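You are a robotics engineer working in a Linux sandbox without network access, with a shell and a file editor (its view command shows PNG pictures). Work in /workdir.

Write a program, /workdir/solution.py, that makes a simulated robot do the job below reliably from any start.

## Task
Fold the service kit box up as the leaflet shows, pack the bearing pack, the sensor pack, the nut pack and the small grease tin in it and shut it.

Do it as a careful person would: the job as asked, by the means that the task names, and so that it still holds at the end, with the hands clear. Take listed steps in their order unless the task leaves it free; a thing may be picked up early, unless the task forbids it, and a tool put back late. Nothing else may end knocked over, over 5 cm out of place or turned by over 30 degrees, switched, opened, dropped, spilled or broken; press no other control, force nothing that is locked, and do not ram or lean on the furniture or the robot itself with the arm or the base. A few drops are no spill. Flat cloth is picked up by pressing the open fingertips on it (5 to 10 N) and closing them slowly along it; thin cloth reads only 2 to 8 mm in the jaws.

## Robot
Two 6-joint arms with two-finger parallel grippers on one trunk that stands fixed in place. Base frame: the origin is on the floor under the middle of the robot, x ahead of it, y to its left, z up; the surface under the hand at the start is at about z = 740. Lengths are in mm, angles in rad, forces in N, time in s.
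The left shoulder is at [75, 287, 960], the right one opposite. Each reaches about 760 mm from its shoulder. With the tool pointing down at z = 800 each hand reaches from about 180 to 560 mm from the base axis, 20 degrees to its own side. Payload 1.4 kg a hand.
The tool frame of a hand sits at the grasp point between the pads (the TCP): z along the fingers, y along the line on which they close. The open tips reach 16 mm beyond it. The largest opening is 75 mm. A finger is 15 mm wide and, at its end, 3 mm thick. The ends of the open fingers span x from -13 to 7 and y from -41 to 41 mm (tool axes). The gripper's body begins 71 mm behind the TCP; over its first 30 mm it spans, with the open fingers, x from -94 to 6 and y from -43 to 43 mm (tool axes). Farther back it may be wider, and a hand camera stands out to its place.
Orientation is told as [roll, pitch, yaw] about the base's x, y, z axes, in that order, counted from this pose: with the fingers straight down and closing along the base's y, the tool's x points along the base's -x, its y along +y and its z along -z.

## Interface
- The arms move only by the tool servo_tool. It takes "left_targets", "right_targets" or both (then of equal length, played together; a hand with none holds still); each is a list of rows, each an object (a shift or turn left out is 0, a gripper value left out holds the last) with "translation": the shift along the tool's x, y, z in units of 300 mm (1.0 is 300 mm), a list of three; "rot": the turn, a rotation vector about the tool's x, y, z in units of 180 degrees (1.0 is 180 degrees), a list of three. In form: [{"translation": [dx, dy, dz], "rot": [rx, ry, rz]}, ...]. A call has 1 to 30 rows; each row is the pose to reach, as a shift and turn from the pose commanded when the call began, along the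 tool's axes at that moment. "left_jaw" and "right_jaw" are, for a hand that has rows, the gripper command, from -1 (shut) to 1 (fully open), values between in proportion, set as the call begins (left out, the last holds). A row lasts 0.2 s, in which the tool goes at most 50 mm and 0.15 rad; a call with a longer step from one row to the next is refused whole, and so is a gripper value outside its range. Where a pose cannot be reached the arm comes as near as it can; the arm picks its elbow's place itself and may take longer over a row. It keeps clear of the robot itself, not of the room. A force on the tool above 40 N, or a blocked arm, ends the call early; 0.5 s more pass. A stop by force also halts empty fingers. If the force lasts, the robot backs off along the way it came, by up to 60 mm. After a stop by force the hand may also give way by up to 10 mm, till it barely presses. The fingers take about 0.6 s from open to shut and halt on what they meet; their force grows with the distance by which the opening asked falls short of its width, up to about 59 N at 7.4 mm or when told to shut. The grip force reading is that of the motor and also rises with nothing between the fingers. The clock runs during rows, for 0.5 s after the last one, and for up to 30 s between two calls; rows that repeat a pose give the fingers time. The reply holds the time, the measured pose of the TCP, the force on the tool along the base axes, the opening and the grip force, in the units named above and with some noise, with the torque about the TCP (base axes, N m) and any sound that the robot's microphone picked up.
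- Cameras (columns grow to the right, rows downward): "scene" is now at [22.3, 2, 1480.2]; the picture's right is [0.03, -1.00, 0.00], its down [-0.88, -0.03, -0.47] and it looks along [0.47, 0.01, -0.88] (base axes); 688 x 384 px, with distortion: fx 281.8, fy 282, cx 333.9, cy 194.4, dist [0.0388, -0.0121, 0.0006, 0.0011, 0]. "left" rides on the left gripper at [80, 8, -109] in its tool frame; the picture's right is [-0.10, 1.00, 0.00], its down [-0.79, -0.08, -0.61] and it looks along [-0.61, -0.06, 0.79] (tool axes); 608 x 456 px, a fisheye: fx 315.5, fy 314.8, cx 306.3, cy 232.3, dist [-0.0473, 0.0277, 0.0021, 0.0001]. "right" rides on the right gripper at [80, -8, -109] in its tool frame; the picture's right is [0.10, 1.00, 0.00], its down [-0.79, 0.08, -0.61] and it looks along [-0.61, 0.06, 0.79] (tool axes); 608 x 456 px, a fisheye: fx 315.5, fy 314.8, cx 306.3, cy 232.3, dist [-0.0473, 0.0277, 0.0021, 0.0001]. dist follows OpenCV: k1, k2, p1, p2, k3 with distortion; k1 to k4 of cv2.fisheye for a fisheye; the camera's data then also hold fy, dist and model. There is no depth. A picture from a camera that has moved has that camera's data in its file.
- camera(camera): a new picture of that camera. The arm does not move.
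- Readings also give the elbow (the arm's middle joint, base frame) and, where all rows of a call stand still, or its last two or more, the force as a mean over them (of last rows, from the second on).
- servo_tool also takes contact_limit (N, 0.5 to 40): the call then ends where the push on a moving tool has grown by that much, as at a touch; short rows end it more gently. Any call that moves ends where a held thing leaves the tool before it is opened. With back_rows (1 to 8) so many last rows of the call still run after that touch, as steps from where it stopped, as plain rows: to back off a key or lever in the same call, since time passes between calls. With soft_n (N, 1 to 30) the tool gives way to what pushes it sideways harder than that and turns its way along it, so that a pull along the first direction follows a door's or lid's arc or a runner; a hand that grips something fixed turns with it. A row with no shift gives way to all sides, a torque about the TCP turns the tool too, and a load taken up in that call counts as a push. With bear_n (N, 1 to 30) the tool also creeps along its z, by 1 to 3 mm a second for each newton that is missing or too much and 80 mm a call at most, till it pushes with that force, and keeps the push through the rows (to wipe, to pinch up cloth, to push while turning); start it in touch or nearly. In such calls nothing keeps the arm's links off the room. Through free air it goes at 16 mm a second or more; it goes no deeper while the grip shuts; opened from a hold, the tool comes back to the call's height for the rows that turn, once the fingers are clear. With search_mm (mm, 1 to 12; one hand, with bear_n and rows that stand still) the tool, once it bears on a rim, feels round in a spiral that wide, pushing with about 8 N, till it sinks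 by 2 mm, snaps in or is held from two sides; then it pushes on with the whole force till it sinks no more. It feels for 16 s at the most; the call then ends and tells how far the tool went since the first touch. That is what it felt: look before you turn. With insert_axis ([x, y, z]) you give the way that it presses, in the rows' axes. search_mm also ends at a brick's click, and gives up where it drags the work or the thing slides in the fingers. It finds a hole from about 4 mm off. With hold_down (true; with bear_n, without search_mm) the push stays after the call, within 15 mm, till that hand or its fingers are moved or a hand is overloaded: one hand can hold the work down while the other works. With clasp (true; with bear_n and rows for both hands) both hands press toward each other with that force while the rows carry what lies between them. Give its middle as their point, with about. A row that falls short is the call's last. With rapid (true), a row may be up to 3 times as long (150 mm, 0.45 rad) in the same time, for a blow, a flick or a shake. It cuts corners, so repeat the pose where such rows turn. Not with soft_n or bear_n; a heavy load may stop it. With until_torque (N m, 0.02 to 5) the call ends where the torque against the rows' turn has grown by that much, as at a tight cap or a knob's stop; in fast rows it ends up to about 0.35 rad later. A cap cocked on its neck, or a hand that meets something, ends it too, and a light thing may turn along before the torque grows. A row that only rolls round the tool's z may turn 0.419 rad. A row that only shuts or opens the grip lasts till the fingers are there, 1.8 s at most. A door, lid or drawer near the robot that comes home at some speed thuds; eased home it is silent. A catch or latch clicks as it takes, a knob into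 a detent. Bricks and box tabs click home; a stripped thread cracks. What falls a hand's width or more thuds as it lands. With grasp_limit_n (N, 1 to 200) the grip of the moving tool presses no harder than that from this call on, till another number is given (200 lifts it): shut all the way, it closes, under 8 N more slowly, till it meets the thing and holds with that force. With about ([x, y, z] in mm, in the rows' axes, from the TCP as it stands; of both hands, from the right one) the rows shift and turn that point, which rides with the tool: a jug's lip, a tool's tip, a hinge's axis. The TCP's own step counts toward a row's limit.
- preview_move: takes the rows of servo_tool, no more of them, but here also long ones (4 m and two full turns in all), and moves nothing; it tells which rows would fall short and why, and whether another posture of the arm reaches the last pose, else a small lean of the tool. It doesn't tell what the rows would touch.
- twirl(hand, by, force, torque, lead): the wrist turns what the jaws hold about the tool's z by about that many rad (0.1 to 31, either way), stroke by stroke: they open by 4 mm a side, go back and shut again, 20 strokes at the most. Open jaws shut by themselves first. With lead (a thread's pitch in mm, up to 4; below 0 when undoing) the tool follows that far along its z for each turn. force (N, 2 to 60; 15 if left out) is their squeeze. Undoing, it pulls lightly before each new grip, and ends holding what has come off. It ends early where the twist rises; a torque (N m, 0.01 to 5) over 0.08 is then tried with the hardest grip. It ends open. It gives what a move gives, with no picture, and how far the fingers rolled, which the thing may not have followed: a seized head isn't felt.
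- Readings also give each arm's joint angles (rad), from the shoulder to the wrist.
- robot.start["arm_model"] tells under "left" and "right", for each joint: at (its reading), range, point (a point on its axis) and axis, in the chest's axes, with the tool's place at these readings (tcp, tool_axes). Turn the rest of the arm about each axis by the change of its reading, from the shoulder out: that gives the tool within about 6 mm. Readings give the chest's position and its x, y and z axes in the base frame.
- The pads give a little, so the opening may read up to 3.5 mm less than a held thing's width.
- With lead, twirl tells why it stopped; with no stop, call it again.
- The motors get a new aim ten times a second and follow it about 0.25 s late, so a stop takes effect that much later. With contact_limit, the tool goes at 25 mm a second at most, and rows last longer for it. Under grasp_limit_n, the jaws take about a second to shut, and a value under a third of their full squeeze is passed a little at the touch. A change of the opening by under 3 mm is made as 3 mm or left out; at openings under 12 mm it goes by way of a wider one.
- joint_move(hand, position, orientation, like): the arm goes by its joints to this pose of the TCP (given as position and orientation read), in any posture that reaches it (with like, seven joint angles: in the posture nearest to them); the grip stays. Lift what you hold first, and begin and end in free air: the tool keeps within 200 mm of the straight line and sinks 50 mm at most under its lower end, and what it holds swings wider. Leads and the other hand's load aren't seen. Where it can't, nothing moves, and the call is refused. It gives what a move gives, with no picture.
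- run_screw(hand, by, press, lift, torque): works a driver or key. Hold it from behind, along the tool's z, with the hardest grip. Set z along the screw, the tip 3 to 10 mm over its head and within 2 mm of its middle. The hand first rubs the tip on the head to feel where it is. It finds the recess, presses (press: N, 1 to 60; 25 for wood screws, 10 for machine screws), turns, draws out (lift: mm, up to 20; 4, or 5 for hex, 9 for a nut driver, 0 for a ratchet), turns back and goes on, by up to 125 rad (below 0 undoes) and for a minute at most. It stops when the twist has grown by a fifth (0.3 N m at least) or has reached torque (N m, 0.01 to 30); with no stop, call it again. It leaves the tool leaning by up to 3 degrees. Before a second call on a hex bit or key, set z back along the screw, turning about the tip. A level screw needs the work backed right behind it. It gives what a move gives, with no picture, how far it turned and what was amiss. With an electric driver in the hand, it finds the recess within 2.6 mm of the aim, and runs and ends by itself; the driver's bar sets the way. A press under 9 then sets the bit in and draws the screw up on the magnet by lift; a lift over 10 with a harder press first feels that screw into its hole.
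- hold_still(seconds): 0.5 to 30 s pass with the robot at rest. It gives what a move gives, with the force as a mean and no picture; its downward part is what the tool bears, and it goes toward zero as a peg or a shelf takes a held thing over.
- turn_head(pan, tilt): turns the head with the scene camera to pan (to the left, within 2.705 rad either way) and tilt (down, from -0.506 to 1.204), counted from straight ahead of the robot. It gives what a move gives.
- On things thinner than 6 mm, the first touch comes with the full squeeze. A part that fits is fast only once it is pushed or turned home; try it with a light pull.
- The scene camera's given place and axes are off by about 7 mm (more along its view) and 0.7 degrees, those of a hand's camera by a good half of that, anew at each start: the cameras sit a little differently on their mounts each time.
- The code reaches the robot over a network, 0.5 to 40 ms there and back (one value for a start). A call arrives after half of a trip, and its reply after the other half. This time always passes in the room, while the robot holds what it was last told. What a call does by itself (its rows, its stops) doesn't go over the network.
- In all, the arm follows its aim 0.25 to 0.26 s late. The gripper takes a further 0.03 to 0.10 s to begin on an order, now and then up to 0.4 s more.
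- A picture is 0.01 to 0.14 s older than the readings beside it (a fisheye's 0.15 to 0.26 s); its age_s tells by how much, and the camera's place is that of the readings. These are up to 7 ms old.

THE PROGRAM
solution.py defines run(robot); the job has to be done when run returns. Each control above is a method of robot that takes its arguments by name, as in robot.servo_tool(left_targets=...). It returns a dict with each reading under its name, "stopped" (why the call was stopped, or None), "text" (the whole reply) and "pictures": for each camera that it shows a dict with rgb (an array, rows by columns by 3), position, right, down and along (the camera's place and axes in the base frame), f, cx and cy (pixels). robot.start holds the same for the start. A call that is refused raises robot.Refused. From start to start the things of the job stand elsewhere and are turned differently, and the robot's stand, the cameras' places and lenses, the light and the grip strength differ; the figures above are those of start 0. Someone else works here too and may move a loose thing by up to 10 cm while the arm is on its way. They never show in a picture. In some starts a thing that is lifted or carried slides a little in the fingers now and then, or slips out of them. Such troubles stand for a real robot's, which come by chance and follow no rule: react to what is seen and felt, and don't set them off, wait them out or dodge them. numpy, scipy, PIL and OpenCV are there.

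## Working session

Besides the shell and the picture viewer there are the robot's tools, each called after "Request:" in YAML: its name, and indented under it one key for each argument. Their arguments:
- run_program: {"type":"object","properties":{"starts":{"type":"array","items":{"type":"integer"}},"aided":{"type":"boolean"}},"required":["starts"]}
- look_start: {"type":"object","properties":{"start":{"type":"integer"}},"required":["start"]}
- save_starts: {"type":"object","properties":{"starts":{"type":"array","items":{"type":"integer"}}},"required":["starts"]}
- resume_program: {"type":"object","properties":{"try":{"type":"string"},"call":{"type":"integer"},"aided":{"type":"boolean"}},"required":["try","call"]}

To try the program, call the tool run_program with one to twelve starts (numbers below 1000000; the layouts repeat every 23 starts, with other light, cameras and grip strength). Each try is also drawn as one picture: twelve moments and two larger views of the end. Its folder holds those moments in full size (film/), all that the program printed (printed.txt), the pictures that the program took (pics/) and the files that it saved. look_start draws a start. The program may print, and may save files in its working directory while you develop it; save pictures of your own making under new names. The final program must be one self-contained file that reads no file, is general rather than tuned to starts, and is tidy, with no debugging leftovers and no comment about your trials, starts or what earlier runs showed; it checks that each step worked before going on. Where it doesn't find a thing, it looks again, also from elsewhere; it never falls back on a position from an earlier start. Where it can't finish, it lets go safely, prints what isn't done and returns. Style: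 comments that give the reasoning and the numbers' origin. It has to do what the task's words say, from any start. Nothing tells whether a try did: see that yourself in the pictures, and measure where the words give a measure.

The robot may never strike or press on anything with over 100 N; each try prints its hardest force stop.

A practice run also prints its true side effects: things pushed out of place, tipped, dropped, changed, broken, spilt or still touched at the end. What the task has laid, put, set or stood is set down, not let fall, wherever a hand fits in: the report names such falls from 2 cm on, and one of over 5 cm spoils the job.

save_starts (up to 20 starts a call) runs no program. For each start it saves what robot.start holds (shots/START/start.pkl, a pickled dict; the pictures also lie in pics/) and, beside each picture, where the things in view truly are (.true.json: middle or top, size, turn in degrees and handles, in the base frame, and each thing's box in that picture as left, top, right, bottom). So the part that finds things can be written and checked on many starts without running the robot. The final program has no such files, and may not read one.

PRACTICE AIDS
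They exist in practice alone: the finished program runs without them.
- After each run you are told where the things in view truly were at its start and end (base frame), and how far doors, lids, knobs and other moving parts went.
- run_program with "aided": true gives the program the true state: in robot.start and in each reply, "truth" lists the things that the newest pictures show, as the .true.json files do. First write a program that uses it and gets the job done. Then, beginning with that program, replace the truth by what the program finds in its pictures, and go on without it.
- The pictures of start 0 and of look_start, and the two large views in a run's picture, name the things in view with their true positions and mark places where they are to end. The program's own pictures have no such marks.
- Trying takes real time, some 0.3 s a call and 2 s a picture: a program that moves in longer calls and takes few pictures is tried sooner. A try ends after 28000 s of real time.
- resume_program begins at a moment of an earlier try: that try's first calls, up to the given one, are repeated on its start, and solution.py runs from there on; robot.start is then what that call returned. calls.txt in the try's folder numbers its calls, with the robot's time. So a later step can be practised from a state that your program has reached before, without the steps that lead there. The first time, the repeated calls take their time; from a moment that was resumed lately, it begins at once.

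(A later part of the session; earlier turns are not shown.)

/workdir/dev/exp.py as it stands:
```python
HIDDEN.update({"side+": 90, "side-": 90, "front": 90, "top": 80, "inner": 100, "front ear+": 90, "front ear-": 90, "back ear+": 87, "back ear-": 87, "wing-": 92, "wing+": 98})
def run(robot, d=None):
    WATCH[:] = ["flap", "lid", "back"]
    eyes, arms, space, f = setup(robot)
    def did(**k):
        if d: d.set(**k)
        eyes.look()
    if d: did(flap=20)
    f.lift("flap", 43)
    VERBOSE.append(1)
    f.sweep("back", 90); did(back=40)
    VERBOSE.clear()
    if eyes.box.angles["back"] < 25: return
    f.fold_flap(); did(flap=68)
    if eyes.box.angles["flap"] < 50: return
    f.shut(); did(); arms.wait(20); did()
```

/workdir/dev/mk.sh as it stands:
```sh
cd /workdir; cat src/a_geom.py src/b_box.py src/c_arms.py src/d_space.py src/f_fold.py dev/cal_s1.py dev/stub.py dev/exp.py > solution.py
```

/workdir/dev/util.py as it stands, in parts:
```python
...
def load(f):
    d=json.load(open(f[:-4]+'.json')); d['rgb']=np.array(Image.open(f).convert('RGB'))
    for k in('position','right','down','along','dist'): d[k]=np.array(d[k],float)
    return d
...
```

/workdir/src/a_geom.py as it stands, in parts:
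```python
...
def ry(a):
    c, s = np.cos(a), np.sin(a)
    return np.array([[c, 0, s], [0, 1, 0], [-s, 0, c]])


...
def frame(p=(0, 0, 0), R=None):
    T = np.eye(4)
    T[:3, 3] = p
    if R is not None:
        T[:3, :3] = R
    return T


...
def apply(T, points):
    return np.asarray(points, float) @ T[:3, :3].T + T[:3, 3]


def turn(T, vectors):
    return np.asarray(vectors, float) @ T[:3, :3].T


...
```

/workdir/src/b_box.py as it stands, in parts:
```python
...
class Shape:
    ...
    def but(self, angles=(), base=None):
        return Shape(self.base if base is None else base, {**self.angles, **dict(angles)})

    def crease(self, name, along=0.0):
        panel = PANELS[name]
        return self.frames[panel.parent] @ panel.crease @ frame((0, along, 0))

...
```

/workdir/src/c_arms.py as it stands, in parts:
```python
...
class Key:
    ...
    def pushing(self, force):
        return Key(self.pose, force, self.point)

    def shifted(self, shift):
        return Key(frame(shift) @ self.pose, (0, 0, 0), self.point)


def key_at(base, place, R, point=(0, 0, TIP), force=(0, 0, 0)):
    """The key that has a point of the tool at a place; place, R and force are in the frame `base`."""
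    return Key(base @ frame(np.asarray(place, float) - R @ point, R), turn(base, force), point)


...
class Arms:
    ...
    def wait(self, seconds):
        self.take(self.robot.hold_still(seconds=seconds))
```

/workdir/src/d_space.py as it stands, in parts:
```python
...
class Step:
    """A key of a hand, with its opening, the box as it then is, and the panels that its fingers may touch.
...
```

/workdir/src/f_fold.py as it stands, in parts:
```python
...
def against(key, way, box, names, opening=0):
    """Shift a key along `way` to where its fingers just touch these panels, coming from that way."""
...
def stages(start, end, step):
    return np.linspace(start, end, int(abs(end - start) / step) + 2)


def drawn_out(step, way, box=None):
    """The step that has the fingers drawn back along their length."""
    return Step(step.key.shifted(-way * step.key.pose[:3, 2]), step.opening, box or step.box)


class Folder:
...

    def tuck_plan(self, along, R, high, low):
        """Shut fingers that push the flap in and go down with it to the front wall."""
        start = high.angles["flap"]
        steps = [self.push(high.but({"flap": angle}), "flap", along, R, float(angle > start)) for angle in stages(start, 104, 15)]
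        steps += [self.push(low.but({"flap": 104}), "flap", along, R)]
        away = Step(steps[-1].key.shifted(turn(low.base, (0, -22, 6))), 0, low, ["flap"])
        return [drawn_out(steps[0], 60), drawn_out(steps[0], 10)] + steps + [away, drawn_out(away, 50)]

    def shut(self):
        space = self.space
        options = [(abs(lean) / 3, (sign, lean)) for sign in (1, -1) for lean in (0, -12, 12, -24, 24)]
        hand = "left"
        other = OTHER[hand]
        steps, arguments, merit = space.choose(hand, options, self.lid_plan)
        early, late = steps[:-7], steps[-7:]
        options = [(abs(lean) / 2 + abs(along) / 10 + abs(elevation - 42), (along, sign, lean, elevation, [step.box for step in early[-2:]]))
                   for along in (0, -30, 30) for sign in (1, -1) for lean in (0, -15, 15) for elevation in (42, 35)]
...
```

```bash
cd /workdir; head -40 runs/055_start1/printed.txt; ls runs/055_start1 runs/055_start1/film runs/055_start1/pics | head -60
```

```text
look 781s 394,66,-1,0| s-=89 s+=89 be-=88 be+=87 i=100 fl=19 w-=92 w+=98
holder right (0, 35) [ 0.2  0.4 -0.9] 28 worker ['back', 90, 0, [0.1, -0.2, -1.0]] 37
steer 1.0+0.0 lag -7.7 give 3.0 806s 394,65,-1,0| b=4 l=7 fl=39 | l [  2.5 295.4  56. ] want [  2.3 305.8  51.1] rot [-2.   0.3 -0.1] F [0.3 4.1 0.8] w 0.0 20.6
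steer 1.0-1.0 lag -5.5 give 3.8 808s 394,65,-1,0| b=11 l=14 fl=40 | l [  1.7 275.9 100.5] want [  2.3 285.5  99.5] rot [-1.8  0.1 -0.2] F [-0.5  3.6  1.3] w 0.0 20.9
steer 1.0-1.0 lag -4.6 give 4.5 810s 394,65,-1,0| b=17 l=14 fl=32 | l [  1.6 247.1 141.5] want [  2.3 254.9 142.3] rot [-1.4  0.8 -0.3] F [-0.1  2.4 -0.1] w 0.0 21.4
steer 1.0-1.0 lag -1.7 give 4.9 812s 394,65,-1,0| b=27 l=14 fl=29 | l [ -1.6 212.8 176.1] want [  2.3 215.5 177.1] rot [-0.2  1.3  0.1] F [-0.8  1.4 -0.2] w 0.0 21.0
steer 1.0-1.0 lag 1.2 give 5.0 814s 394,65,-1,0| b=39 l=29 fl=28 | l [  2.4 172.  196.7] want [  1.7 170.3 195.8] rot [0.3 0.3 0.5] F [ 0.9  1.1 -0.6] w 0.0 21.4
steer 1.1-0.8 lag -0.2 give 4.7 815s 394,65,-1,0| b=54 l=29 fl=25 | l [  2.6 125.9 198.6] want [  0.7 125.8 197.4] rot [ 0.  -0.4  0.4] F [-0.4  1.6 -0.6] w 0.0 21.3
steer 1.2-0.8 lag -2.0 give 4.2 817s 394,65,-1,0| b=68 l=29 fl=22 | l [  0.5  81.9 191.1] want [  0.   83.8 192. ] rot [-0.   0.2  0.5] F [-0.2  1.5  0.8] w 0.0 21.3
steer 1.2-1.1 lag -1.4 give 4.2 821s 394,65,-1,0| b=69 l=29 fl=22 | l [  0.5  82.5 191. ] want [  0.   83.8 192. ] rot [-0.   0.2  0.6] F [-0.2  0.3 -0.6] w 0.0 20.9
steer 1.2-1.2 lag -1.4 give 4.2 825s 394,65,-1,0| b=69 l=28 fl=22 | l [  0.5  82.5 191. ] want [  0.   83.8 192. ] rot [-0.   0.2  0.6] F [-1.2  0.2 -0.6] w 0.0 20.7
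steer 1.2-1.2 lag -1.4 give 4.2 829s 394,65,-1,0| b=69 l=28 fl=22 | l [  0.5  82.5 191. ] want [  0.   83.8 192. ] rot [-0.   0.2  0.6] F [0.2 0.9 0.6] w 0.0 21.3
look 837s 394,65,-1,0| s-=89 s+=89 fe-=90 fe+=90 be-=88 be+=88 f=90 t=79 i=100 b=33 l=13 fl=22 w-=92 w+=98
holder right (0, 35) [ 0.2  0.4 -0.9] 33 worker [118, 15, 30, 1, 0] 31
held 867s 394,65,-1,0| b=17 l=13 fl=116 | l [-28.6 239.1  94. ] want [-30.  240.5  89.4] rot [-0.3 -0.3  0.5] F [-0.4 -0.2  1.7] w 1.9 60.4
look 875s 394,65,-1,0| s-=89 s+=89 fe-=90 fe+=90 be-=88 be+=88 f=90 t=79 i=100 b=24 l=12 fl=67 w-=92 w+=98
(1, -12) 34.5657205846053 (0, -1, 0, 42) 44.72008915701038 [[-0.8, 0.6, 0.0], [0.4, 0.6, 0.7], [0.4, 0.6, -0.7]] 27.616648991272278
half 902s 394,65,-1,0| b=90 l=54 fl=67 | l [ -0.3   8.8 101.5] want [ 0.  14.5 97.6] rot [-1.1  0.6 -0.1] F [-2.3  0.5  0.9] w 69.9 0.4
look 906s 394,65,-1,0| s-=89 s+=89 fe-=90 fe+=90 be-=90 be+=90 f=90 t=79 i=100 b=90 l=64 fl=67 w-=92 w+=98
pinned 906s 394,65,-1,0| b=90 l=64 fl=67 | l [-1.4 56.4 61.9] want [ 0.  60.2 61.9] rot [0.5 0.8 0.1] F [-1.2 -0.1 13.2] w 69.4 0.1
tucked 914s 394,65,-1,0| b=86 l=77 fl=82 | r [  1.4 -60.2  87.8] want [  0.  -60.9  90.2] rot [-1.1  0.3 -0.5] F [-1.2 -4.5  1.2] w 0.0 32.5
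in 916s 394,65,-1,0| b=86 l=77 fl=81 | l [-1.5 58.9 58.9] want [ 0.  58.7 58.6] rot [-1.4  1.1  0.3] F [-0.8  4.9 14.2] w 69.9 0.2
deeper 916s 394,66,-1,0| b=88 l=84 fl=59 | r [  0.1 -55.9  83.2] want [  0.  -66.4  63.3] rot [ 4.3 -0.3  1.2] F [-0.5 -1.1  0. ] w 0.0 32.3
free 919s 394,66,-1,0| b=89 l=84 fl=56 | r [   3.2 -121.6  108.8] want [   0.6 -123.8  104.6] rot [-0.   0.  -0.4] F [-0.4  1.  -0.4] w 0.0 32.5
home 932s 394,66,-1,0| b=90 l=86 fl=28 | l [-1.3 36.1 55.9] want [ 0.  37.9 53.7] rot [-1.   1.1  0.5] F [-1.3  1.4  9.3] w 69.9 0.1
look 935s 393,63,-1,0| s-=89 s+=89 fe-=90 fe+=90 be-=89 be+=92 f=90 t=79 i=100 b=81 l=59 fl=47 w-=92 w+=97
look 956s 393,63,-1,0| s-=89 s+=89 fe-=90 fe+=90 be-=89 be+=92 f=90 t=79 i=100 b=81 l=59 fl=47 w-=92 w+=97
runs/055_start1:
calls.txt
film
film.png
pics
printed.txt
solution.py

runs/055_start1/film:
00_742s.png
01_781s.png
02_781s.png
03_781s.png
04_825s.png
05_837s.png
06_837s.png
07_875s.png
08_906s.png
09_935s.png
10_956s.png
11_956s.png

runs/055_start1/pics:
284_scene.json
284_scene.png
285_scene.json
285_scene.png
305_scene.json
305_scene.png
306_left.json
306_left.png
318_scene.json
318_scene.png
334_scene.json
334_scene.png
348_scene.json
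348_scene.png
350_scene.json
350_scene.png
```

View /workdir/runs/055_start1/film.png

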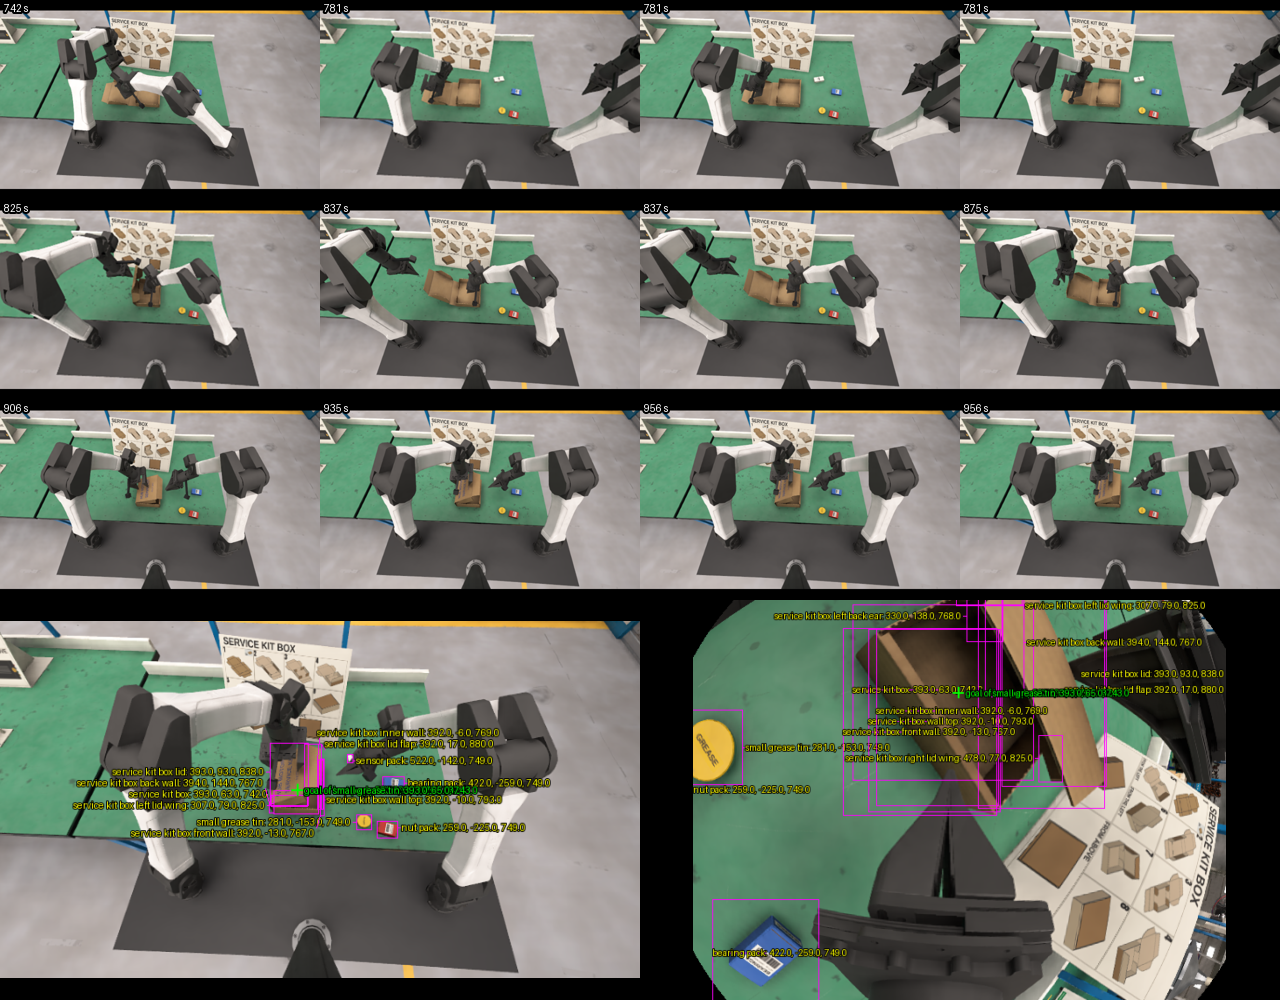

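```bash
cd /workdir; sed -n '300,352p' runs/055_start1/calls.txt | cut -c1-150; cat dev/dry.py dev/t.py
```

```text
"""Dry run of solution.py against a kinematic dummy robot."""
import sys,json,pickle,time,numpy as np
G={};exec(open('/workdir/solution.py').read(),G);globals().update({k:v for k,v in G.items() if not k.startswith('__')})
class Dummy:
    Refused=Exception
    def __init__(s,n=1):
        s.start=pickle.load(open(f'/workdir/shots/{n}/start.pkl','rb'));t=json.load(open(f'/workdir/shots/{n}/pics/000_scene.true.json'))
        s.truth=t['things'] if isinstance(t,dict) else t;s.start['truth']=s.truth;s.r=dict(s.start,stopped=None);s.T={h:read_pose(s.r,h) for h in HANDS};s.n=0
    def set(s,**k):
        have=[t['name'] for t in s.truth]
        s.truth+=[dict(name='service kit box '+n,now=0.,pivot=[0,0,0]) for n in NAMES if 'service kit box '+n not in have]
        for t in s.truth:
            n=NAMES.get(t['name'].replace('service kit box ',''))
            if n in k: t['now']=k[n]
    def servo_tool(s,**k):
        s.n+=1;s.r=dict(s.r)
        for h in HANDS:
            if h+'_targets' in k:
                r=k[h+'_targets'][-1];s.T[h]=s.T[h]@frame(np.array(r['translation'])*300,rotation(np.array(r['rot'])*np.pi));n=len(k[h+'_targets'])
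                s.r[h+'_position']=s.T[h][:3,3];s.r[h+'_orientation']=Rotation.from_matrix(s.T[h][:3,:3]@DOWN).as_euler('xyz')
                if h+'_jaw' in k: s.r[h+'_opening']=(k[h+'_jaw']+1)*37.5
        s.r['time_s']+=n*.2+.5;return s.r
    def hold_still(s,seconds): s.r['time_s']+=seconds;return s.r
    def camera(s,camera): return dict(truth=s.truth)
from dry import *
d=Dummy();LOUD[:]=[int(a) for a in sys.argv[1:2]]
d.set(**{**dict.fromkeys(CREASES,0),**HIDDEN})
for t in d.truth:
    if t['name']=='service kit box': t['centre']=[394,69,742];t['yaw']=-1
t=time.time();run(d,d);print(time.time()-t)
```

```bash
cd /workdir; wc -l runs/055_start1/calls.txt; tail -42 runs/055_start1/calls.txt | cut -c1-130; ls dev; ls pics | head -50
```

```text
293 runs/055_start1/calls.txt
252 846.5 s servo_tool
253 848.2 s servo_tool
254 850.9 s servo_tool
255 854.6 s servo_tool
256 867.1 s hold_still
257 869.2 s servo_tool
258 870.7 s servo_tool
259 872.4 s servo_tool
260 875.0 s servo_tool
261 875.0 s camera
262 878.5 s servo_tool
263 882.6 s servo_tool
264 885.4 s servo_tool
265 887.1 s servo_tool
266 888.6 s servo_tool
267 889.7 s servo_tool
268 891.4 s servo_tool
269 893.1 s servo_tool
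270 894.8 s servo_tool
271 896.5 s servo_tool
272 898.1 s servo_tool
273 899.0 s servo_tool
274 901.9 s servo_tool
275 904.0 s servo_tool
276 905.7 s servo_tool
277 905.7 s camera
278 907.7 s servo_tool
279 909.4 s servo_tool
280 910.5 s servo_tool
281 911.6 s servo_tool
282 912.7 s servo_tool
283 913.6 s servo_tool
284 915.6 s servo_tool
285 916.5 s servo_tool
286 918.6 s servo_tool
287 919.7 s servo_tool
288 932.2 s hold_still
289 933.5 s servo_tool
290 935.4 s servo_tool
291 935.4 s camera
292 956.0 s hold_still
293 956.0 s camera
body.py
cal1.pkl
cal_s1.py
dry.py
exp.py
exp_cal.py
fit0.py
fit1.py
fit2.py
fit3.py
kfit.py
kin.py
lay.py
mk.sh
off.py
rig.py
stub.py
t.py
t2.py
t3.py
t4.py
tips.py
util.py
a.png
layA.png
layB.png
m0.png
m1.png
```

```bash
cd /workdir; python3 - <<'E'
s=open('src/f_fold.py').read()
a=s.index('    def tuck_plan');b=s.index('    def shut(self)')
s=s[:a]+'''    def tuck_plan(self, along, R, high, low):
        """Shut fingers that push the flap in and go down with it to the front wall."""
        def step(box, angle, force, radius=31):
            shape = box.but({"flap": angle})
            F = shape.crease("flap", along) @ frame(R=ry(-np.radians(angle)))
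            key = against(key_at(np.eye(4), apply(F, (radius, 0, 0)), R), -F[:3, 2], shape, ["flap"])
            return Step(key.pushing(force * F[:3, 2]), 0, shape, ["flap"], speed=20, steer=F[:3, 2] if force else None)

        start = high.angles["flap"]
        steps = [step(high, angle, min((angle - start) / 10, 1.5)) for angle in stages(start, 106, 9)]
        steps += [step(low, 104, 1.5, 25)]
        away = Step(steps[-1].key.shifted(turn(low.base, (0, -22, 6))), 0, low, ["flap"])
        return [drawn_out(steps[0], 60), drawn_out(steps[0], 10)] + steps + [away, drawn_out(away, 50)]

'''+s[b:]
open('src/f_fold.py','w').write(s)
e=open('dev/exp.py').read()
e=e[:e.index('    if d: did(flap=20)')]+'''    if d: did(flap=67, back=24, lid=12)
    VERBOSE.append(1)
    f.shut(); did(); arms.wait(20); did()
'''
open('dev/exp.py','w').write(e)
E
sh dev/mk.sh; cd dev; python3 t.py 2>&1 | tail -22 | cut -c1-200
```

```text
steer 1.2+0.0 lag -10.6 give 5.3 18s 394,69,-1,0| b=24 l=12 fl=67 | l [ -5.4 195.5 127.6] want [  3.5 209.  126.3] rot [-2.2  2.1 -0.6] F [-0.4 -1.  -0.7] w 70.0 0.1
steer 1.2-1.2 lag 0.0 give 5.1 19s 394,69,-1,0| b=24 l=12 fl=67 | l [ -3.5 170.7 148. ] want [  3.5 173.7 153.2] rot [ 0.5  1.6 -0.4] F [-0.4 -1.  -0.7] w 70.0 0.1
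steer 1.3-1.2 lag -0.3 give 4.5 21s 394,69,-1,0| b=24 l=12 fl=67 | l [ -0.1 131.6 157.3] want [  2.1 132.5 159.3] rot [ 0.5  0.2 -0. ] F [-0.4 -1.  -0.7] w 70.0 0.1
steer 1.5-1.2 lag -1.8 give 3.7 23s 394,69,-1,0| b=24 l=12 fl=67 | l [ -0.7  92.7 154.4] want [  0.5  94.4 153.4] rot [-0.  -0.2  0. ] F [-0.4 -1.  -0.7] w 70.0 0.1
steer 1.5-1.5 lag -1.3 give 2.8 24s 394,69,-1,0| b=24 l=12 fl=67 | l [ -1.6  59.  146.7] want [  0.   60.  148.6] rot [0.1 0.2 0.1] F [-0.4 -1.  -0.7] w 70.0 0.1
steer 2.2-1.5 lag -2.2 give 2.4 25s 394,69,-1,0| b=24 l=12 fl=67 | l [  0.7  51.4 152.1] want [  0.   54.3 149.8] rot [-0.3 -0.4 -0.1] F [-0.4 -1.  -0.7] w 70.0 0.1
half 28s 394,69,-1,0| b=24 l=12 fl=67 | l [-1.2 11.9 91.6] want [-0.  14.5 97.6] rot [ 0.5  0.6 -0.1] F [-0.4 -1.  -0.7] w 70.0 0.1
look 32s 394,69,-1,0| s-=90 s+=90 fe-=90 fe+=90 be-=87 be+=87 f=90 t=80 i=100 b=24 l=12 fl=67 w-=92 w+=98
pinned 32s 394,69,-1,0| b=24 l=12 fl=67 | l [-29.   79.3  27. ] want [ 0.  60.2 61.9] rot [ 6.1  6.1 -0.1] F [-0.4 -1.  -0.7] w 70.0 0.1
steer 0.8+0.0 lag -4.2 give 1.5 37s 394,69,-1,0| b=24 l=12 fl=67 | r [ -1.  -71.7  88.3] want [ -0.  -73.5  92.7] rot [-0.3  0.3 -0. ] F [ 0.2 -0.8 -0.3] w 0.0 0.1
steer 1.5-0.8 lag -3.9 give 1.5 38s 394,69,-1,0| b=24 l=12 fl=67 | r [  1.1 -67.3  87.9] want [ -0.  -70.5  90.1] rot [-0.  -0.1  0. ] F [ 0.2 -0.8 -0.3] w 0.0 0.1
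steer 1.5-1.5 lag -2.8 give 1.6 39s 394,69,-1,0| b=24 l=12 fl=67 | r [  1.6 -64.8  86.2] want [ -0.  -67.2  87.9] rot [-0.1 -0.1 -0.1] F [ 0.2 -0.8 -0.3] w 0.0 0.1
steer 1.5-1.5 lag -2.7 give 1.9 40s 394,69,-1,0| b=24 l=12 fl=67 | r [  1.6 -61.3  84.4] want [ -0.  -63.6  86.1] rot [-0.1 -0.1 -0.1] F [ 0.2 -0.8 -0.3] w 0.0 0.1
steer 1.5-1.5 lag -2.6 give 2.4 41s 394,69,-1,0| b=24 l=12 fl=67 | r [  1.6 -57.5  83.2] want [  0.  -59.9  84.8] rot [-0.1 -0.1 -0.1] F [ 0.2 -0.8 -0.3] w 0.0 0.1
tucked 41s 394,69,-1,0| b=24 l=12 fl=67 | r [  1.6 -57.5  83.2] want [  0.  -59.9  84.8] rot [-0.1 -0.1 -0.1] F [ 0.2 -0.8 -0.3] w 0.0 0.1
in 43s 394,69,-1,0| b=24 l=12 fl=67 | l [-30.   75.   26.4] want [ 0.  58.7 58.6] rot [ 4.7  6.5 -0.1] F [-0.4 -1.  -0.7] w 70.0 0.1
deeper 44s 394,69,-1,0| b=24 l=12 fl=67 | r [ -1.8 -62.8  62.7] want [  0.  -64.9  64.3] rot [0.9 0.  0.6] F [ 0.2 -0.8 -0.3] w 0.0 0.1
free 46s 394,69,-1,0| b=24 l=12 fl=67 | r [   2.8 -122.7  110.3] want [   0.6 -122.3  105.6] rot [ 0.4 -0.6  0.1] F [ 0.2 -0.8 -0.3] w 0.0 0.1
home 59s 394,69,-1,0| b=24 l=12 fl=67 | l [-18.6  47.7  28.3] want [ 0.  37.9 53.7] rot [2.7 4.3 0.2] F [-0.4 -1.  -0.7] w 70.0 0.1
look 62s 394,69,-1,0| s-=90 s+=90 fe-=90 fe+=90 be-=87 be+=87 f=90 t=80 i=100 b=24 l=12 fl=67 w-=92 w+=98
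look 82s 394,69,-1,0| s-=90 s+=90 fe-=90 fe+=90 be-=87 be+=87 f=90 t=80 i=100 b=24 l=12 fl=67 w-=92 w+=98
0.529712438583374
```

Request:
resume_program:
  try: "055_start1"
  call: 261
  aided: true

```text
start 1: the program ran to its end; ended at 958 s after 37 calls; force stops 0; side effects: kit box lid is still touched; picture: runs/056_start1/film.png
truly, at the start (base frame, mm): service kit box middle [389.0, 69.0, 741.0], turned -3.0 degrees; bearing pack middle [422.0, -259.0, 749.0], turned 171.0 degrees; service kit box inside top [389.0, 71.0, 743.0], turned -3.0 degrees; sensor pack middle [522.0, -142.0, 749.0], turned 13.0 degrees; nut pack middle [259.0, -225.0, 749.0], turned 166.0 degrees; small grease tin middle [281.0, -153.0, 749.0], turned -7.0 degrees; service kit box left side middle [272.0, 75.0, 741.0], turned to 0.0 degrees (shut 90.0, open 0.0); service kit box left front ear middle [267.0, -28.0, 741.0], turned to -0.0 degrees (shut 90.0, open 0.0); service kit box left back ear middle [277.0, 176.0, 741.0], turned to 0.0 degrees (shut 90.0, open 0.0); service kit box front wall middle [384.0, -33.0, 741.0], turned to -0.0 degrees (shut 90.0, open 0.0); service kit box wall top middle [383.0, -62.0, 741.0], turned to -0.0 degrees (shut 90.0, open 0.0); service kit box back wall middle [394.0, 171.0, 741.0], turned to -0.0 degrees (shut 90.0, open 0.0); service kit box inner wall middle [382.0, -90.0, 741.0], turned to -0.0 degrees (shut 90.0, open 0.0); service kit box left lid wing middle [292.0, 276.0, 741.0], turned to 0.0 degrees (shut 90.0, open 0.0); service kit box right side middle [506.0, 64.0, 741.0], turned to 0.0 degrees (shut 90.0, open 0.0); service kit box right front ear middle [501.0, -39.0, 741.0], turned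 to -0.0 degrees (shut 90.0, open 0.0)
truly, at the end (base frame, mm): service kit box middle [394.0, 64.0, 742.0], turned -1.0 degrees; bearing pack middle [422.0, -259.0, 749.0], turned 171.0 degrees; service kit box inside top [394.0, 66.0, 743.0], turned -1.0 degrees; sensor pack middle [522.0, -142.0, 749.0], turned 13.0 degrees; nut pack middle [259.0, -225.0, 749.0], turned 166.0 degrees; small grease tin middle [281.0, -153.0, 749.0], turned -7.0 degrees; service kit box lid middle [394.0, 94.0, 838.0], turned to 58.9 degrees (shut 90.0, open 0.0); service kit box lid flap middle [393.0, 19.0, 880.0], turned to 52.1 degrees (shut 90.0, open 0.0); service kit box wall top middle [393.0, -10.0, 793.0], turned to 79.1 degrees (shut 90.0, open 0.0); service kit box right lid wing middle [478.0, 78.0, 825.0], turned to 97.4 degrees (shut 90.0, open 0.0); service kit box left lid wing middle [308.0, 80.0, 825.0], turned to 92.3 degrees (shut 90.0, open 0.0); service kit box front wall middle [393.0, -13.0, 767.0], turned to 89.5 degrees (shut 90.0, open 0.0); service kit box inner wall middle [393.0, -6.0, 769.0], turned to 99.9 degrees (shut 90.0, open 0.0); service kit box left front ear middle [330.0, -9.0, 768.0], turned to 89.6 degrees (shut 90.0, open 0.0); service kit box back wall middle [395.0, 145.0, 767.0], turned to 81.0 degrees (shut 90.0, open 0.0); service kit box right back ear middle [458.0, 137.0, 768.0], turned to 88.9 degrees (shut 90.0, open 0.0)
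truly, parts that move: service kit box left side turns from 90 (shut) to 0 (open) degrees: 0 at the start, 0 to 88.8 on the way, 88.7 at the end; service kit box left front ear turns from 90 (shut) to 0 (open) degrees: -0 at the start, -0 to 89.6 on the way, 89.6 at the end; service kit box left back ear turns from 90 (shut) to 0 (open) degrees: 0 at the start, 0 to 92.5 on the way, 92.5 at the end; service kit box front wall turns from 90 (shut) to 0 (open) degrees: -0 at the start, -0 to 89.6 on the way, 89.5 at the end; service kit box wall top turns from 90 (shut) to 0 (open) degrees: -0 at the start, -0 to 79.2 on the way, 79.1 at the end; service kit box back wall turns from 90 (shut) to 0 (open) degrees: -0 at the start, -0 to 90.6 on the way, 81 at the end; service kit box inner wall turns from 90 (shut) to 0 (open) degrees: -0 at the start, -0 to 99.9 on the way, 99.9 at the end; service kit box left lid wing turns from 90 (shut) to 0 (open) degrees: 0 at the start, 0 to 92.5 on the way, 92.3 at the end
61.3] want [  0.  117.7 159.2] rot [ 0.1 -0.2 -0. ] F [-1.7  0.6  0. ] w 69.9 0.1
steer 1.5-1.3 lag -1.5 give 3.4 898s 394,65,-1,0| b=73 l=25 fl=67 | l [  0.2  78.7 156.4] want [  0.   80.2 150.2] rot [-0.4 -0.3  0.1] F [ 0.8  1.  -0.4] w 69.9 0.1
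steer 2.2-1.5 lag -1.4 give 2.5 900s 394,65,-1,0| b=83 l=25 fl=67 | l [  0.8  50.4 156.3] want [ -0.   53.6 149.6] rot [-0.5 -0.4  0. ] F [0.1 0.3 0.5] w 69.9 0.1
half 902s 394,65,-1,0| b=90 l=54 fl=67 | l [  1.3   8.3 102.8] want [ 0.  14.5 97.6] rot [-1.1  0.1  0.1] F [-1.6  1.3  1.5] w 69.9 0.0
look 906s 394,65,-1,0| s-=89 s+=89 fe-=90 be-=90 be+=90 f=90 t=79 i=100 b=90 l=66 fl=67 w-=92 w+=98
pinned 906s 394,65,-1,0| b=90 l=66 fl=67 | l [ 1.2 54.9 62.8] want [ 0.  60.2 61.9] rot [-0.  -0.1 -0. ] F [-1.7  0.4 12.9] w 69.4 0.1
steer 0.8+0.0 lag -0.2 give 1.5 912s 394,65,-1,0| b=90 l=68 fl=67 | r [ -0.6 -73.2  92.6] want [  0.  -73.4  92.6] rot [-0.1  0.2  0.2] F [-1.7 -0.3  0.3] w 0.0 34.5
steer 1.5-0.1 lag -0.6 give 1.5 913s 394,65,-1,0| b=90 l=70 fl=68 | r [ -2.1 -69.3  90.8] want [  0.  -70.4  90. ] rot [-0.2  0.4  0.4] F [-0.2 -0.7 -0.2] w 0.0 34.4
steer 1.5-0.4 lag 0.5 give 1.6 914s 394,65,-1,0| b=89 l=73 fl=68 | r [ -1.2 -67.5  88.2] want [  0.  -67.1  87.8] rot [-0.1  0.4  0.3] F [-0.4 -0.7  0.4] w 0.0 34.4
steer 1.5-0.1 lag 0.7 give 1.9 914s 394,65,-1,0| b=88 l=75 fl=69 | r [ -0.3 -64.   87. ] want [  0.  -63.6  86.1] rot [-0.4  0.3  0.1] F [ 0.5 -0.7  0.3] w 0.0 33.9
steer 1.5+0.1 lag 0.5 give 2.4 916s 394,65,-1,0| b=86 l=80 fl=69 | r [ -0.1 -60.4  84.8] want [  0.  -59.9  84.8] rot [-0.5  0.1  0. ] F [-0.8 -2.1  0.5] w 0.0 34.1
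tucked 916s 394,65,-1,0| b=86 l=80 fl=69 | r [ -0.1 -60.4  84.8] want [  0.  -59.9  84.8] rot [-0.5  0.1  0. ] F [-0.8 -2.1  0.5] w 0.0 34.1
in 917s 394,65,-1,0| b=88 l=86 fl=52 | l [ 1.5 54.7 57.6] want [ 0.  58.7 58.6] rot [-0.4 -0.3  0.2] F [ 0.2  0.1 11.6] w 69.8 0.0
deeper 918s 394,65,-1,0| b=88 l=86 fl=52 | r [  0.  -62.   71.8] want [  0.  -64.9  64.3] rot [ 1.2 -0.2  0.5] F [-0.2 -0.   1.3] w 0.0 34.1
free 920s 394,65,-1,0| b=88 l=86 fl=52 | r [   1.9 -124.4  110.3] want [   0.6 -122.3  105.6] rot [ 0.1 -0.1  0.2] F [-0.7 -0.  -0.9] w 0.0 33.9
home 934s 394,65,-1,0| b=91 l=86 fl=34 | l [ 2.4 31.3 56. ] want [ 0.  37.9 53.7] rot [-2.2  0.2  0.2] F [-0.8  1.7  7.8] w 69.9 0.0
look 937s 394,64,-1,0| s-=89 s+=89 fe-=90 be-=92 be+=89 f=90 t=79 i=100 b=81 l=59 fl=52 w-=92 w+=97
look 958s 394,64,-1,0| s-=89 s+=89 fe-=90 be-=92 be+=89 f=90 t=79 i=100 b=81 l=59 fl=52 w-=92 w+=97
```

```bash
cd /workdir; for r in 051 052 053; do echo == $r; tail -16 runs/${r}_start1/printed.txt | cut -c1-190; done
```

```text
== 051
 [  0.    0.    0.    1. ]]
[[-0.8  0.6  0. ]
 [ 0.4  0.6  0.7]
 [ 0.4  0.6 -0.7]] 31.14039364308757
lid 42.0 921s 395,38,-3,25| s-=89 s+=89 fe+=90 be-=89 be+=89 f=90 t=79 i=100 b=85 l=4 fl=89 w-=92 w+=98 | l [ -3.3  19.7 130.3] want [  0.   16.7 131. ] rot [ 0.2  0.3 -0.1] F [-0.2  0.4 -0.
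lid 55 923s 399,36,-6,21| s-=89 s+=89 fe+=90 be-=91 be+=91 f=90 t=79 i=100 b=91 l=12 fl=89 w-=92 w+=98 | l [  1.2  15.  117.6] want [  0.    0.3 114.8] rot [ 1.7 -0.4  0.9] F [-0.2  5.3  4.7
lid 67 924s 400,37,-6,14| s-=89 s+=89 fe+=90 be-=100 be+=100 f=90 t=79 i=100 b=91 l=53 fl=89 w-=92 w+=98 | l [ 3.4 16.6 95.4] want [  0.  -11.1  97. ] rot [ 4.7 -0.5  2. ] F [1.6 7.4 5.5] w 
look 924s 400,37,-6,14| s-=89 s+=89 fe+=90 be-=100 be+=100 f=90 t=79 i=100 b=91 l=53 fl=89 w-=92 w+=98
tuck 927s 407,38,-8,0| s-=89 s+=89 fe+=90 be-=92 be+=100 f=90 t=79 i=100 b=90 l=53 fl=104 w-=92 w+=98 | r [ -4.5 -38.9  72.2] want [ -4.9 -30.7  76. ] rot [-1.3  0.1 -0.5] F [-0.4 -1.3 -0.5]
78 928s 408,35,-8,0| s-=89 s+=89 fe+=90 be-=92 be+=100 f=90 t=79 i=100 b=91 l=56 fl=109 w-=92 w+=98 | l [-8.7 22.4 91.5] want [-8.6 12.2 79.3] rot [ 0.7 -0.4  0.4] F [-2.8  4.8  9.4] w 0.0 2
look 933s 408,35,-8,0| s-=89 s+=89 fe+=90 be-=92 be+=100 f=90 t=79 i=100 b=90 l=82 fl=59 w-=92 w+=98
90 933s 408,35,-8,0| s-=89 s+=89 fe+=90 be-=92 be+=100 f=90 t=79 i=100 b=90 l=82 fl=59 w-=92 w+=98 | l [-17.   12.7  63.7] want [-16.8   9.3  59. ] rot [ 0.3 -0.1  0. ] F [-2.   1.6  6. ] w 
press 5 934s 408,35,-8,0| s-=89 s+=89 fe+=90 be-=92 be+=100 f=90 t=79 i=100 b=90 l=84 fl=52 w-=92 w+=98 | l [-17.1  13.   61.6] want [-16.8   9.3  59. ] rot [ 0.5 -0.1  0.1] F [-0.9  0.3  6.
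press 10 936s 408,35,-8,0| s-=89 s+=89 fe+=90 be-=92 be+=100 f=90 t=79 i=100 b=90 l=85 fl=40 w-=92 w+=98 | l [-17.7  13.4  58.6] want [-16.8   9.3  59. ] rot [ 0.6 -0.1  0.1] F [-0.3  1.5  9
look 954s 405,34,-7,0| s-=89 s+=89 fe+=90 be-=89 be+=100 f=90 t=79 i=100 b=78 l=57 fl=60 w-=92 w+=98
look 974s 405,34,-7,0| s-=89 s+=89 fe+=90 be-=89 be+=100 f=90 t=79 i=100 b=78 l=57 fl=60 w-=92 w+=98
== 052
held 854s 394,68,-1,0| s-=89 s+=89 fe-=90 be-=88 be+=87 i=100 fl=168 w-=92 w+=98 | l [ -6.7 237.2  10.4] want [  0.  242.9  14. ] rot [-1.4  0.9 -0.4] F [ 0.8 -0.1  3.1] w 0.0 16.6
look 859s 394,68,-1,0| s-=89 s+=89 fe-=90 be-=88 be+=87 i=100 fl=101 w-=92 w+=98
holder right (0, 35) [ 0.2  0.4 -0.9] 27 worker ['back', 90, 0, [0.1, -0.2, -1.0]] 37
held 895s 394,68,-1,0| s-=89 s+=89 fe-=90 fe+=90 be-=88 be+=87 f=90 t=79 i=100 fl=101 w-=92 w+=98 | l [ -1.8  80.2 150.7] want [  0.   83.8 150.2] rot [-1.1 -0.2 -0.6] F [0.6 0.5 0.6] w 0.0 
look 902s 393,68,-1,0| s-=89 s+=89 fe-=90 fe+=90 be-=88 be+=87 f=90 t=79 i=100 fl=101 w-=92 w+=98
('side-', 32, 1, -55) 22.456067187157704
look 929s 395,67,-2,0| s-=89 s+=89 fe-=90 fe+=90 be-=88 be+=87 f=90 t=79 i=100 fl=101 w-=92 w+=98
42 929s 395,67,-2,0| s-=89 s+=89 fe-=90 fe+=90 be-=88 be+=87 f=90 t=79 i=100 fl=101 w-=92 w+=98 | l [ -3.8  19.1 126.5] want [ -2.3  17.4 130.8] rot [ 0.  -0.1 -0.3] F [-0.   0.2  1. ] w 0.0
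lid 55 933s 395,67,-2,0| s-=89 s+=89 fe-=90 fe+=90 be-=88 be+=87 f=90 t=79 i=100 fl=101 w-=92 w+=98 | l [ -4.2   4.3 108.9] want [ -2.    0.7 114. ] rot [ 0.8 -0.1 -0.3] F [-0.   0.7 -0.2] w
lid 67 935s 395,67,-2,0| s-=89 s+=89 fe-=90 fe+=90 be-=88 be+=87 f=90 t=79 i=100 fl=101 w-=92 w+=98 | l [-4.8 -5.8 89. ] want [ -1.8 -10.5  96.1] rot [ 0.9  0.1 -0.3] F [ 0.4  1.2 -0.3] w 0.
lid 78 936s 395,67,-2,0| s-=89 s+=89 fe-=90 fe+=90 be-=88 be+=87 f=90 t=79 i=100 fl=101 w-=92 w+=98 | l [ -5.  -10.   71.3] want [ -1.7 -17.1  79. ] rot [1.4 0.4 0.1] F [0.  0.  0.2] w 0.0 1
lid 90 937s 395,67,-2,0| s-=89 s+=89 fe-=90 fe+=90 be-=88 be+=87 f=90 t=79 i=100 fl=101 w-=92 w+=98 | l [ -5.9 -12.1  51.2] want [ -1.7 -20.5  59.2] rot [2.1 0.3 0.2] F [-0.4  0.6  0.4] w 0.
press 5 939s 395,67,-2,0| s-=89 s+=89 fe-=90 fe+=90 be-=88 be+=87 f=90 t=79 i=100 fl=101 w-=92 w+=98 | l [-9.2 -5.7 39.7] want [ -1.7 -20.5  59.2] rot [4.3 1.2 0.4] F [-0.4 -0.3  1.1] w 0.0 
press 10 940s 395,67,-2,0| s-=89 s+=89 fe-=90 fe+=90 be-=88 be+=87 f=90 t=79 i=100 fl=101 w-=92 w+=98 | l [-16.6   7.2  21.9] want [ -1.7 -20.5  59.2] rot [8.4 2.4 0.3] F [-1.8 -0.8  0.2] w 
look 958s 395,67,-2,0| s-=89 s+=89 fe-=90 fe+=90 be-=88 be+=87 f=90 t=79 i=100 fl=101 w-=92 w+=98
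look 979s 395,67,-2,0| s-=89 s+=89 fe-=90 fe+=90 be-=88 be+=87 f=90 t=79 i=100 fl=101 w-=92 w+=98
== 053
held 885s 394,68,-1,0| s-=89 s+=89 be-=88 be+=87 f=90 t=79 i=100 b=35 l=12 fl=90 w-=92 w+=98 | l [  1.8 203.9 147. ] want [  0. 202. 144.] rot [-0.2 -0.4 -0. ] F [-0.6  1.   0.1] w 2.2 29.4
look 893s 393,68,-1,0| s-=89 s+=89 fe+=90 be-=88 be+=87 f=90 t=79 i=100 b=11 fl=98 w-=92 w+=98
holder right (0, 35) [ 0.2  0.4 -0.9] 33 worker ['back', 90, 0, [0.1, -0.2, -1.0]] 37
held 926s 393,68,-1,0| s-=89 s+=89 fe+=90 be-=89 be+=89 f=90 t=79 i=100 b=84 l=9 fl=98 w-=92 w+=98 | l [  0.1  83.7 153.1] want [  0.1  85.3 150.9] rot [-0.4 -0.2 -0.1] F [-1.3  0.7 -0.7] w 
look 934s 393,68,-1,0| s-=89 s+=89 fe+=90 be-=89 be+=89 f=90 t=79 i=100 b=40 fl=98 w-=92 w+=98
('side-', 32, 1, -55) 22.456067187157704
look 957s 396,66,-2,0| s-=89 s+=89 fe+=90 be-=90 be+=90 f=90 t=79 i=100 b=90 l=37 fl=98 w-=92 w+=98
42 957s 396,66,-2,0| s-=89 s+=89 fe+=90 be-=90 be+=90 f=90 t=79 i=100 b=90 l=37 fl=98 w-=92 w+=98 | l [ -3.   18.4 134. ] want [ -3.4  18.6 131. ] rot [-0.3 -0.1 -0.1] F [1.1 0.7 0.8] w 0.0 
lid 55 962s 396,66,-2,0| s-=89 s+=89 fe+=90 be-=90 be+=90 f=90 t=79 i=100 b=90 l=50 fl=100 w-=92 w+=98 | l [ -2.8   1.5 117.6] want [ -3.1   2.2 114.8] rot [-0.4 -0.3 -0.2] F [-1.1  0.9  1.1
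lid 67 963s 396,66,-2,0| s-=89 s+=89 fe+=90 be-=90 be+=90 f=90 t=79 i=100 b=90 l=64 fl=100 w-=92 w+=98 | l [-2.9 -9.9 97.8] want [-2.9 -9.2 97. ] rot [-0.3 -0.3 -0.1] F [-0.2  0.2  1.1] w 0.
lid 78 964s 396,66,-2,0| s-=89 s+=89 fe+=90 be-=90 be+=90 f=90 t=79 i=100 b=90 l=74 fl=100 w-=92 w+=98 | l [ -3.  -15.   80.7] want [ -2.8 -16.   79.3] rot [ 0.  -0.6 -0.2] F [-0.4  0.3  1.4
lid 90 966s 396,66,-2,0| s-=89 s+=89 fe+=90 be-=90 be+=90 f=90 t=79 i=100 b=90 l=86 fl=100 w-=92 w+=98 | l [ -2.4 -17.2  61.5] want [ -2.7 -19.6  59. ] rot [ 0.2 -0.3  0.1] F [-0.2 -0.4  2.1
press 5 967s 396,66,-2,0| s-=89 s+=89 fe+=90 be-=90 be+=90 f=90 t=79 i=100 b=90 l=90 fl=100 w-=92 w+=98 | l [ -3.9 -13.6  54.6] want [ -2.7 -19.6  59. ] rot [1.2 0.3 0.5] F [0.2 0.  1. ] w 0
press 10 969s 396,66,-2,0| s-=90 s+=89 fe+=90 be-=90 be+=90 f=90 t=79 i=100 b=90 l=93 fl=100 w-=92 w+=98 | l [ -5.5 -11.7  50.1] want [ -2.7 -19.6  59. ] rot [2.1 0.6 0.6] F [ 0.2 -0.9  7.6]
look 987s 395,66,-1,0| s-=90 s+=89 fe+=90 be-=89 be+=90 f=90 t=79 i=100 b=74 l=57 fl=100 w-=92 w+=98
look 1007s 395,66,-1,0| s-=90 s+=89 fe+=90 be-=89 be+=90 f=90 t=79 i=100 b=74 l=57 fl=100 w-=92 w+=98
```

```bash
cd /workdir; python3 - <<'E'
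import glob,json,numpy as np
best=[]
for f in glob.glob('runs/*/pics/*_left.json')+glob.glob('runs/*/pics/*_right.json'):
    try: j=json.load(open(f))
    except: continue
    if 'start1' not in f or 'position' not in j: continue
    p=np.array(j['position']);a=np.array(j['along']);d=np.array([700,60,880])-p
    best.append((round(float(np.degrees(np.arccos(a@d/np.linalg.norm(d))))+np.linalg.norm(d)/10),f))
print(sorted(best)[:6])
E
```

```text
[(75, 'runs/006_start1/pics/010_left.json'), (75, 'runs/006_start1/pics/107_right.json'), (76, 'runs/006_start1/pics/070_right.json'), (77, 'runs/006_start1/pics/023_left.json'), (77, 'runs/054_start1/pics/308_right.json'), (77, 'runs/056_start1/pics/324_right.json')]
```

```bash
cd /workdir; python3 - <<'E'
import cv2,numpy as np
a=cv2.imread('runs/056_start1/pics/324_right.png');b=cv2.imread('runs/006_start1/pics/010_left.png')
cv2.imwrite('pics/a.png',np.hstack([a,b]))
E
```

```text
(no output)
```

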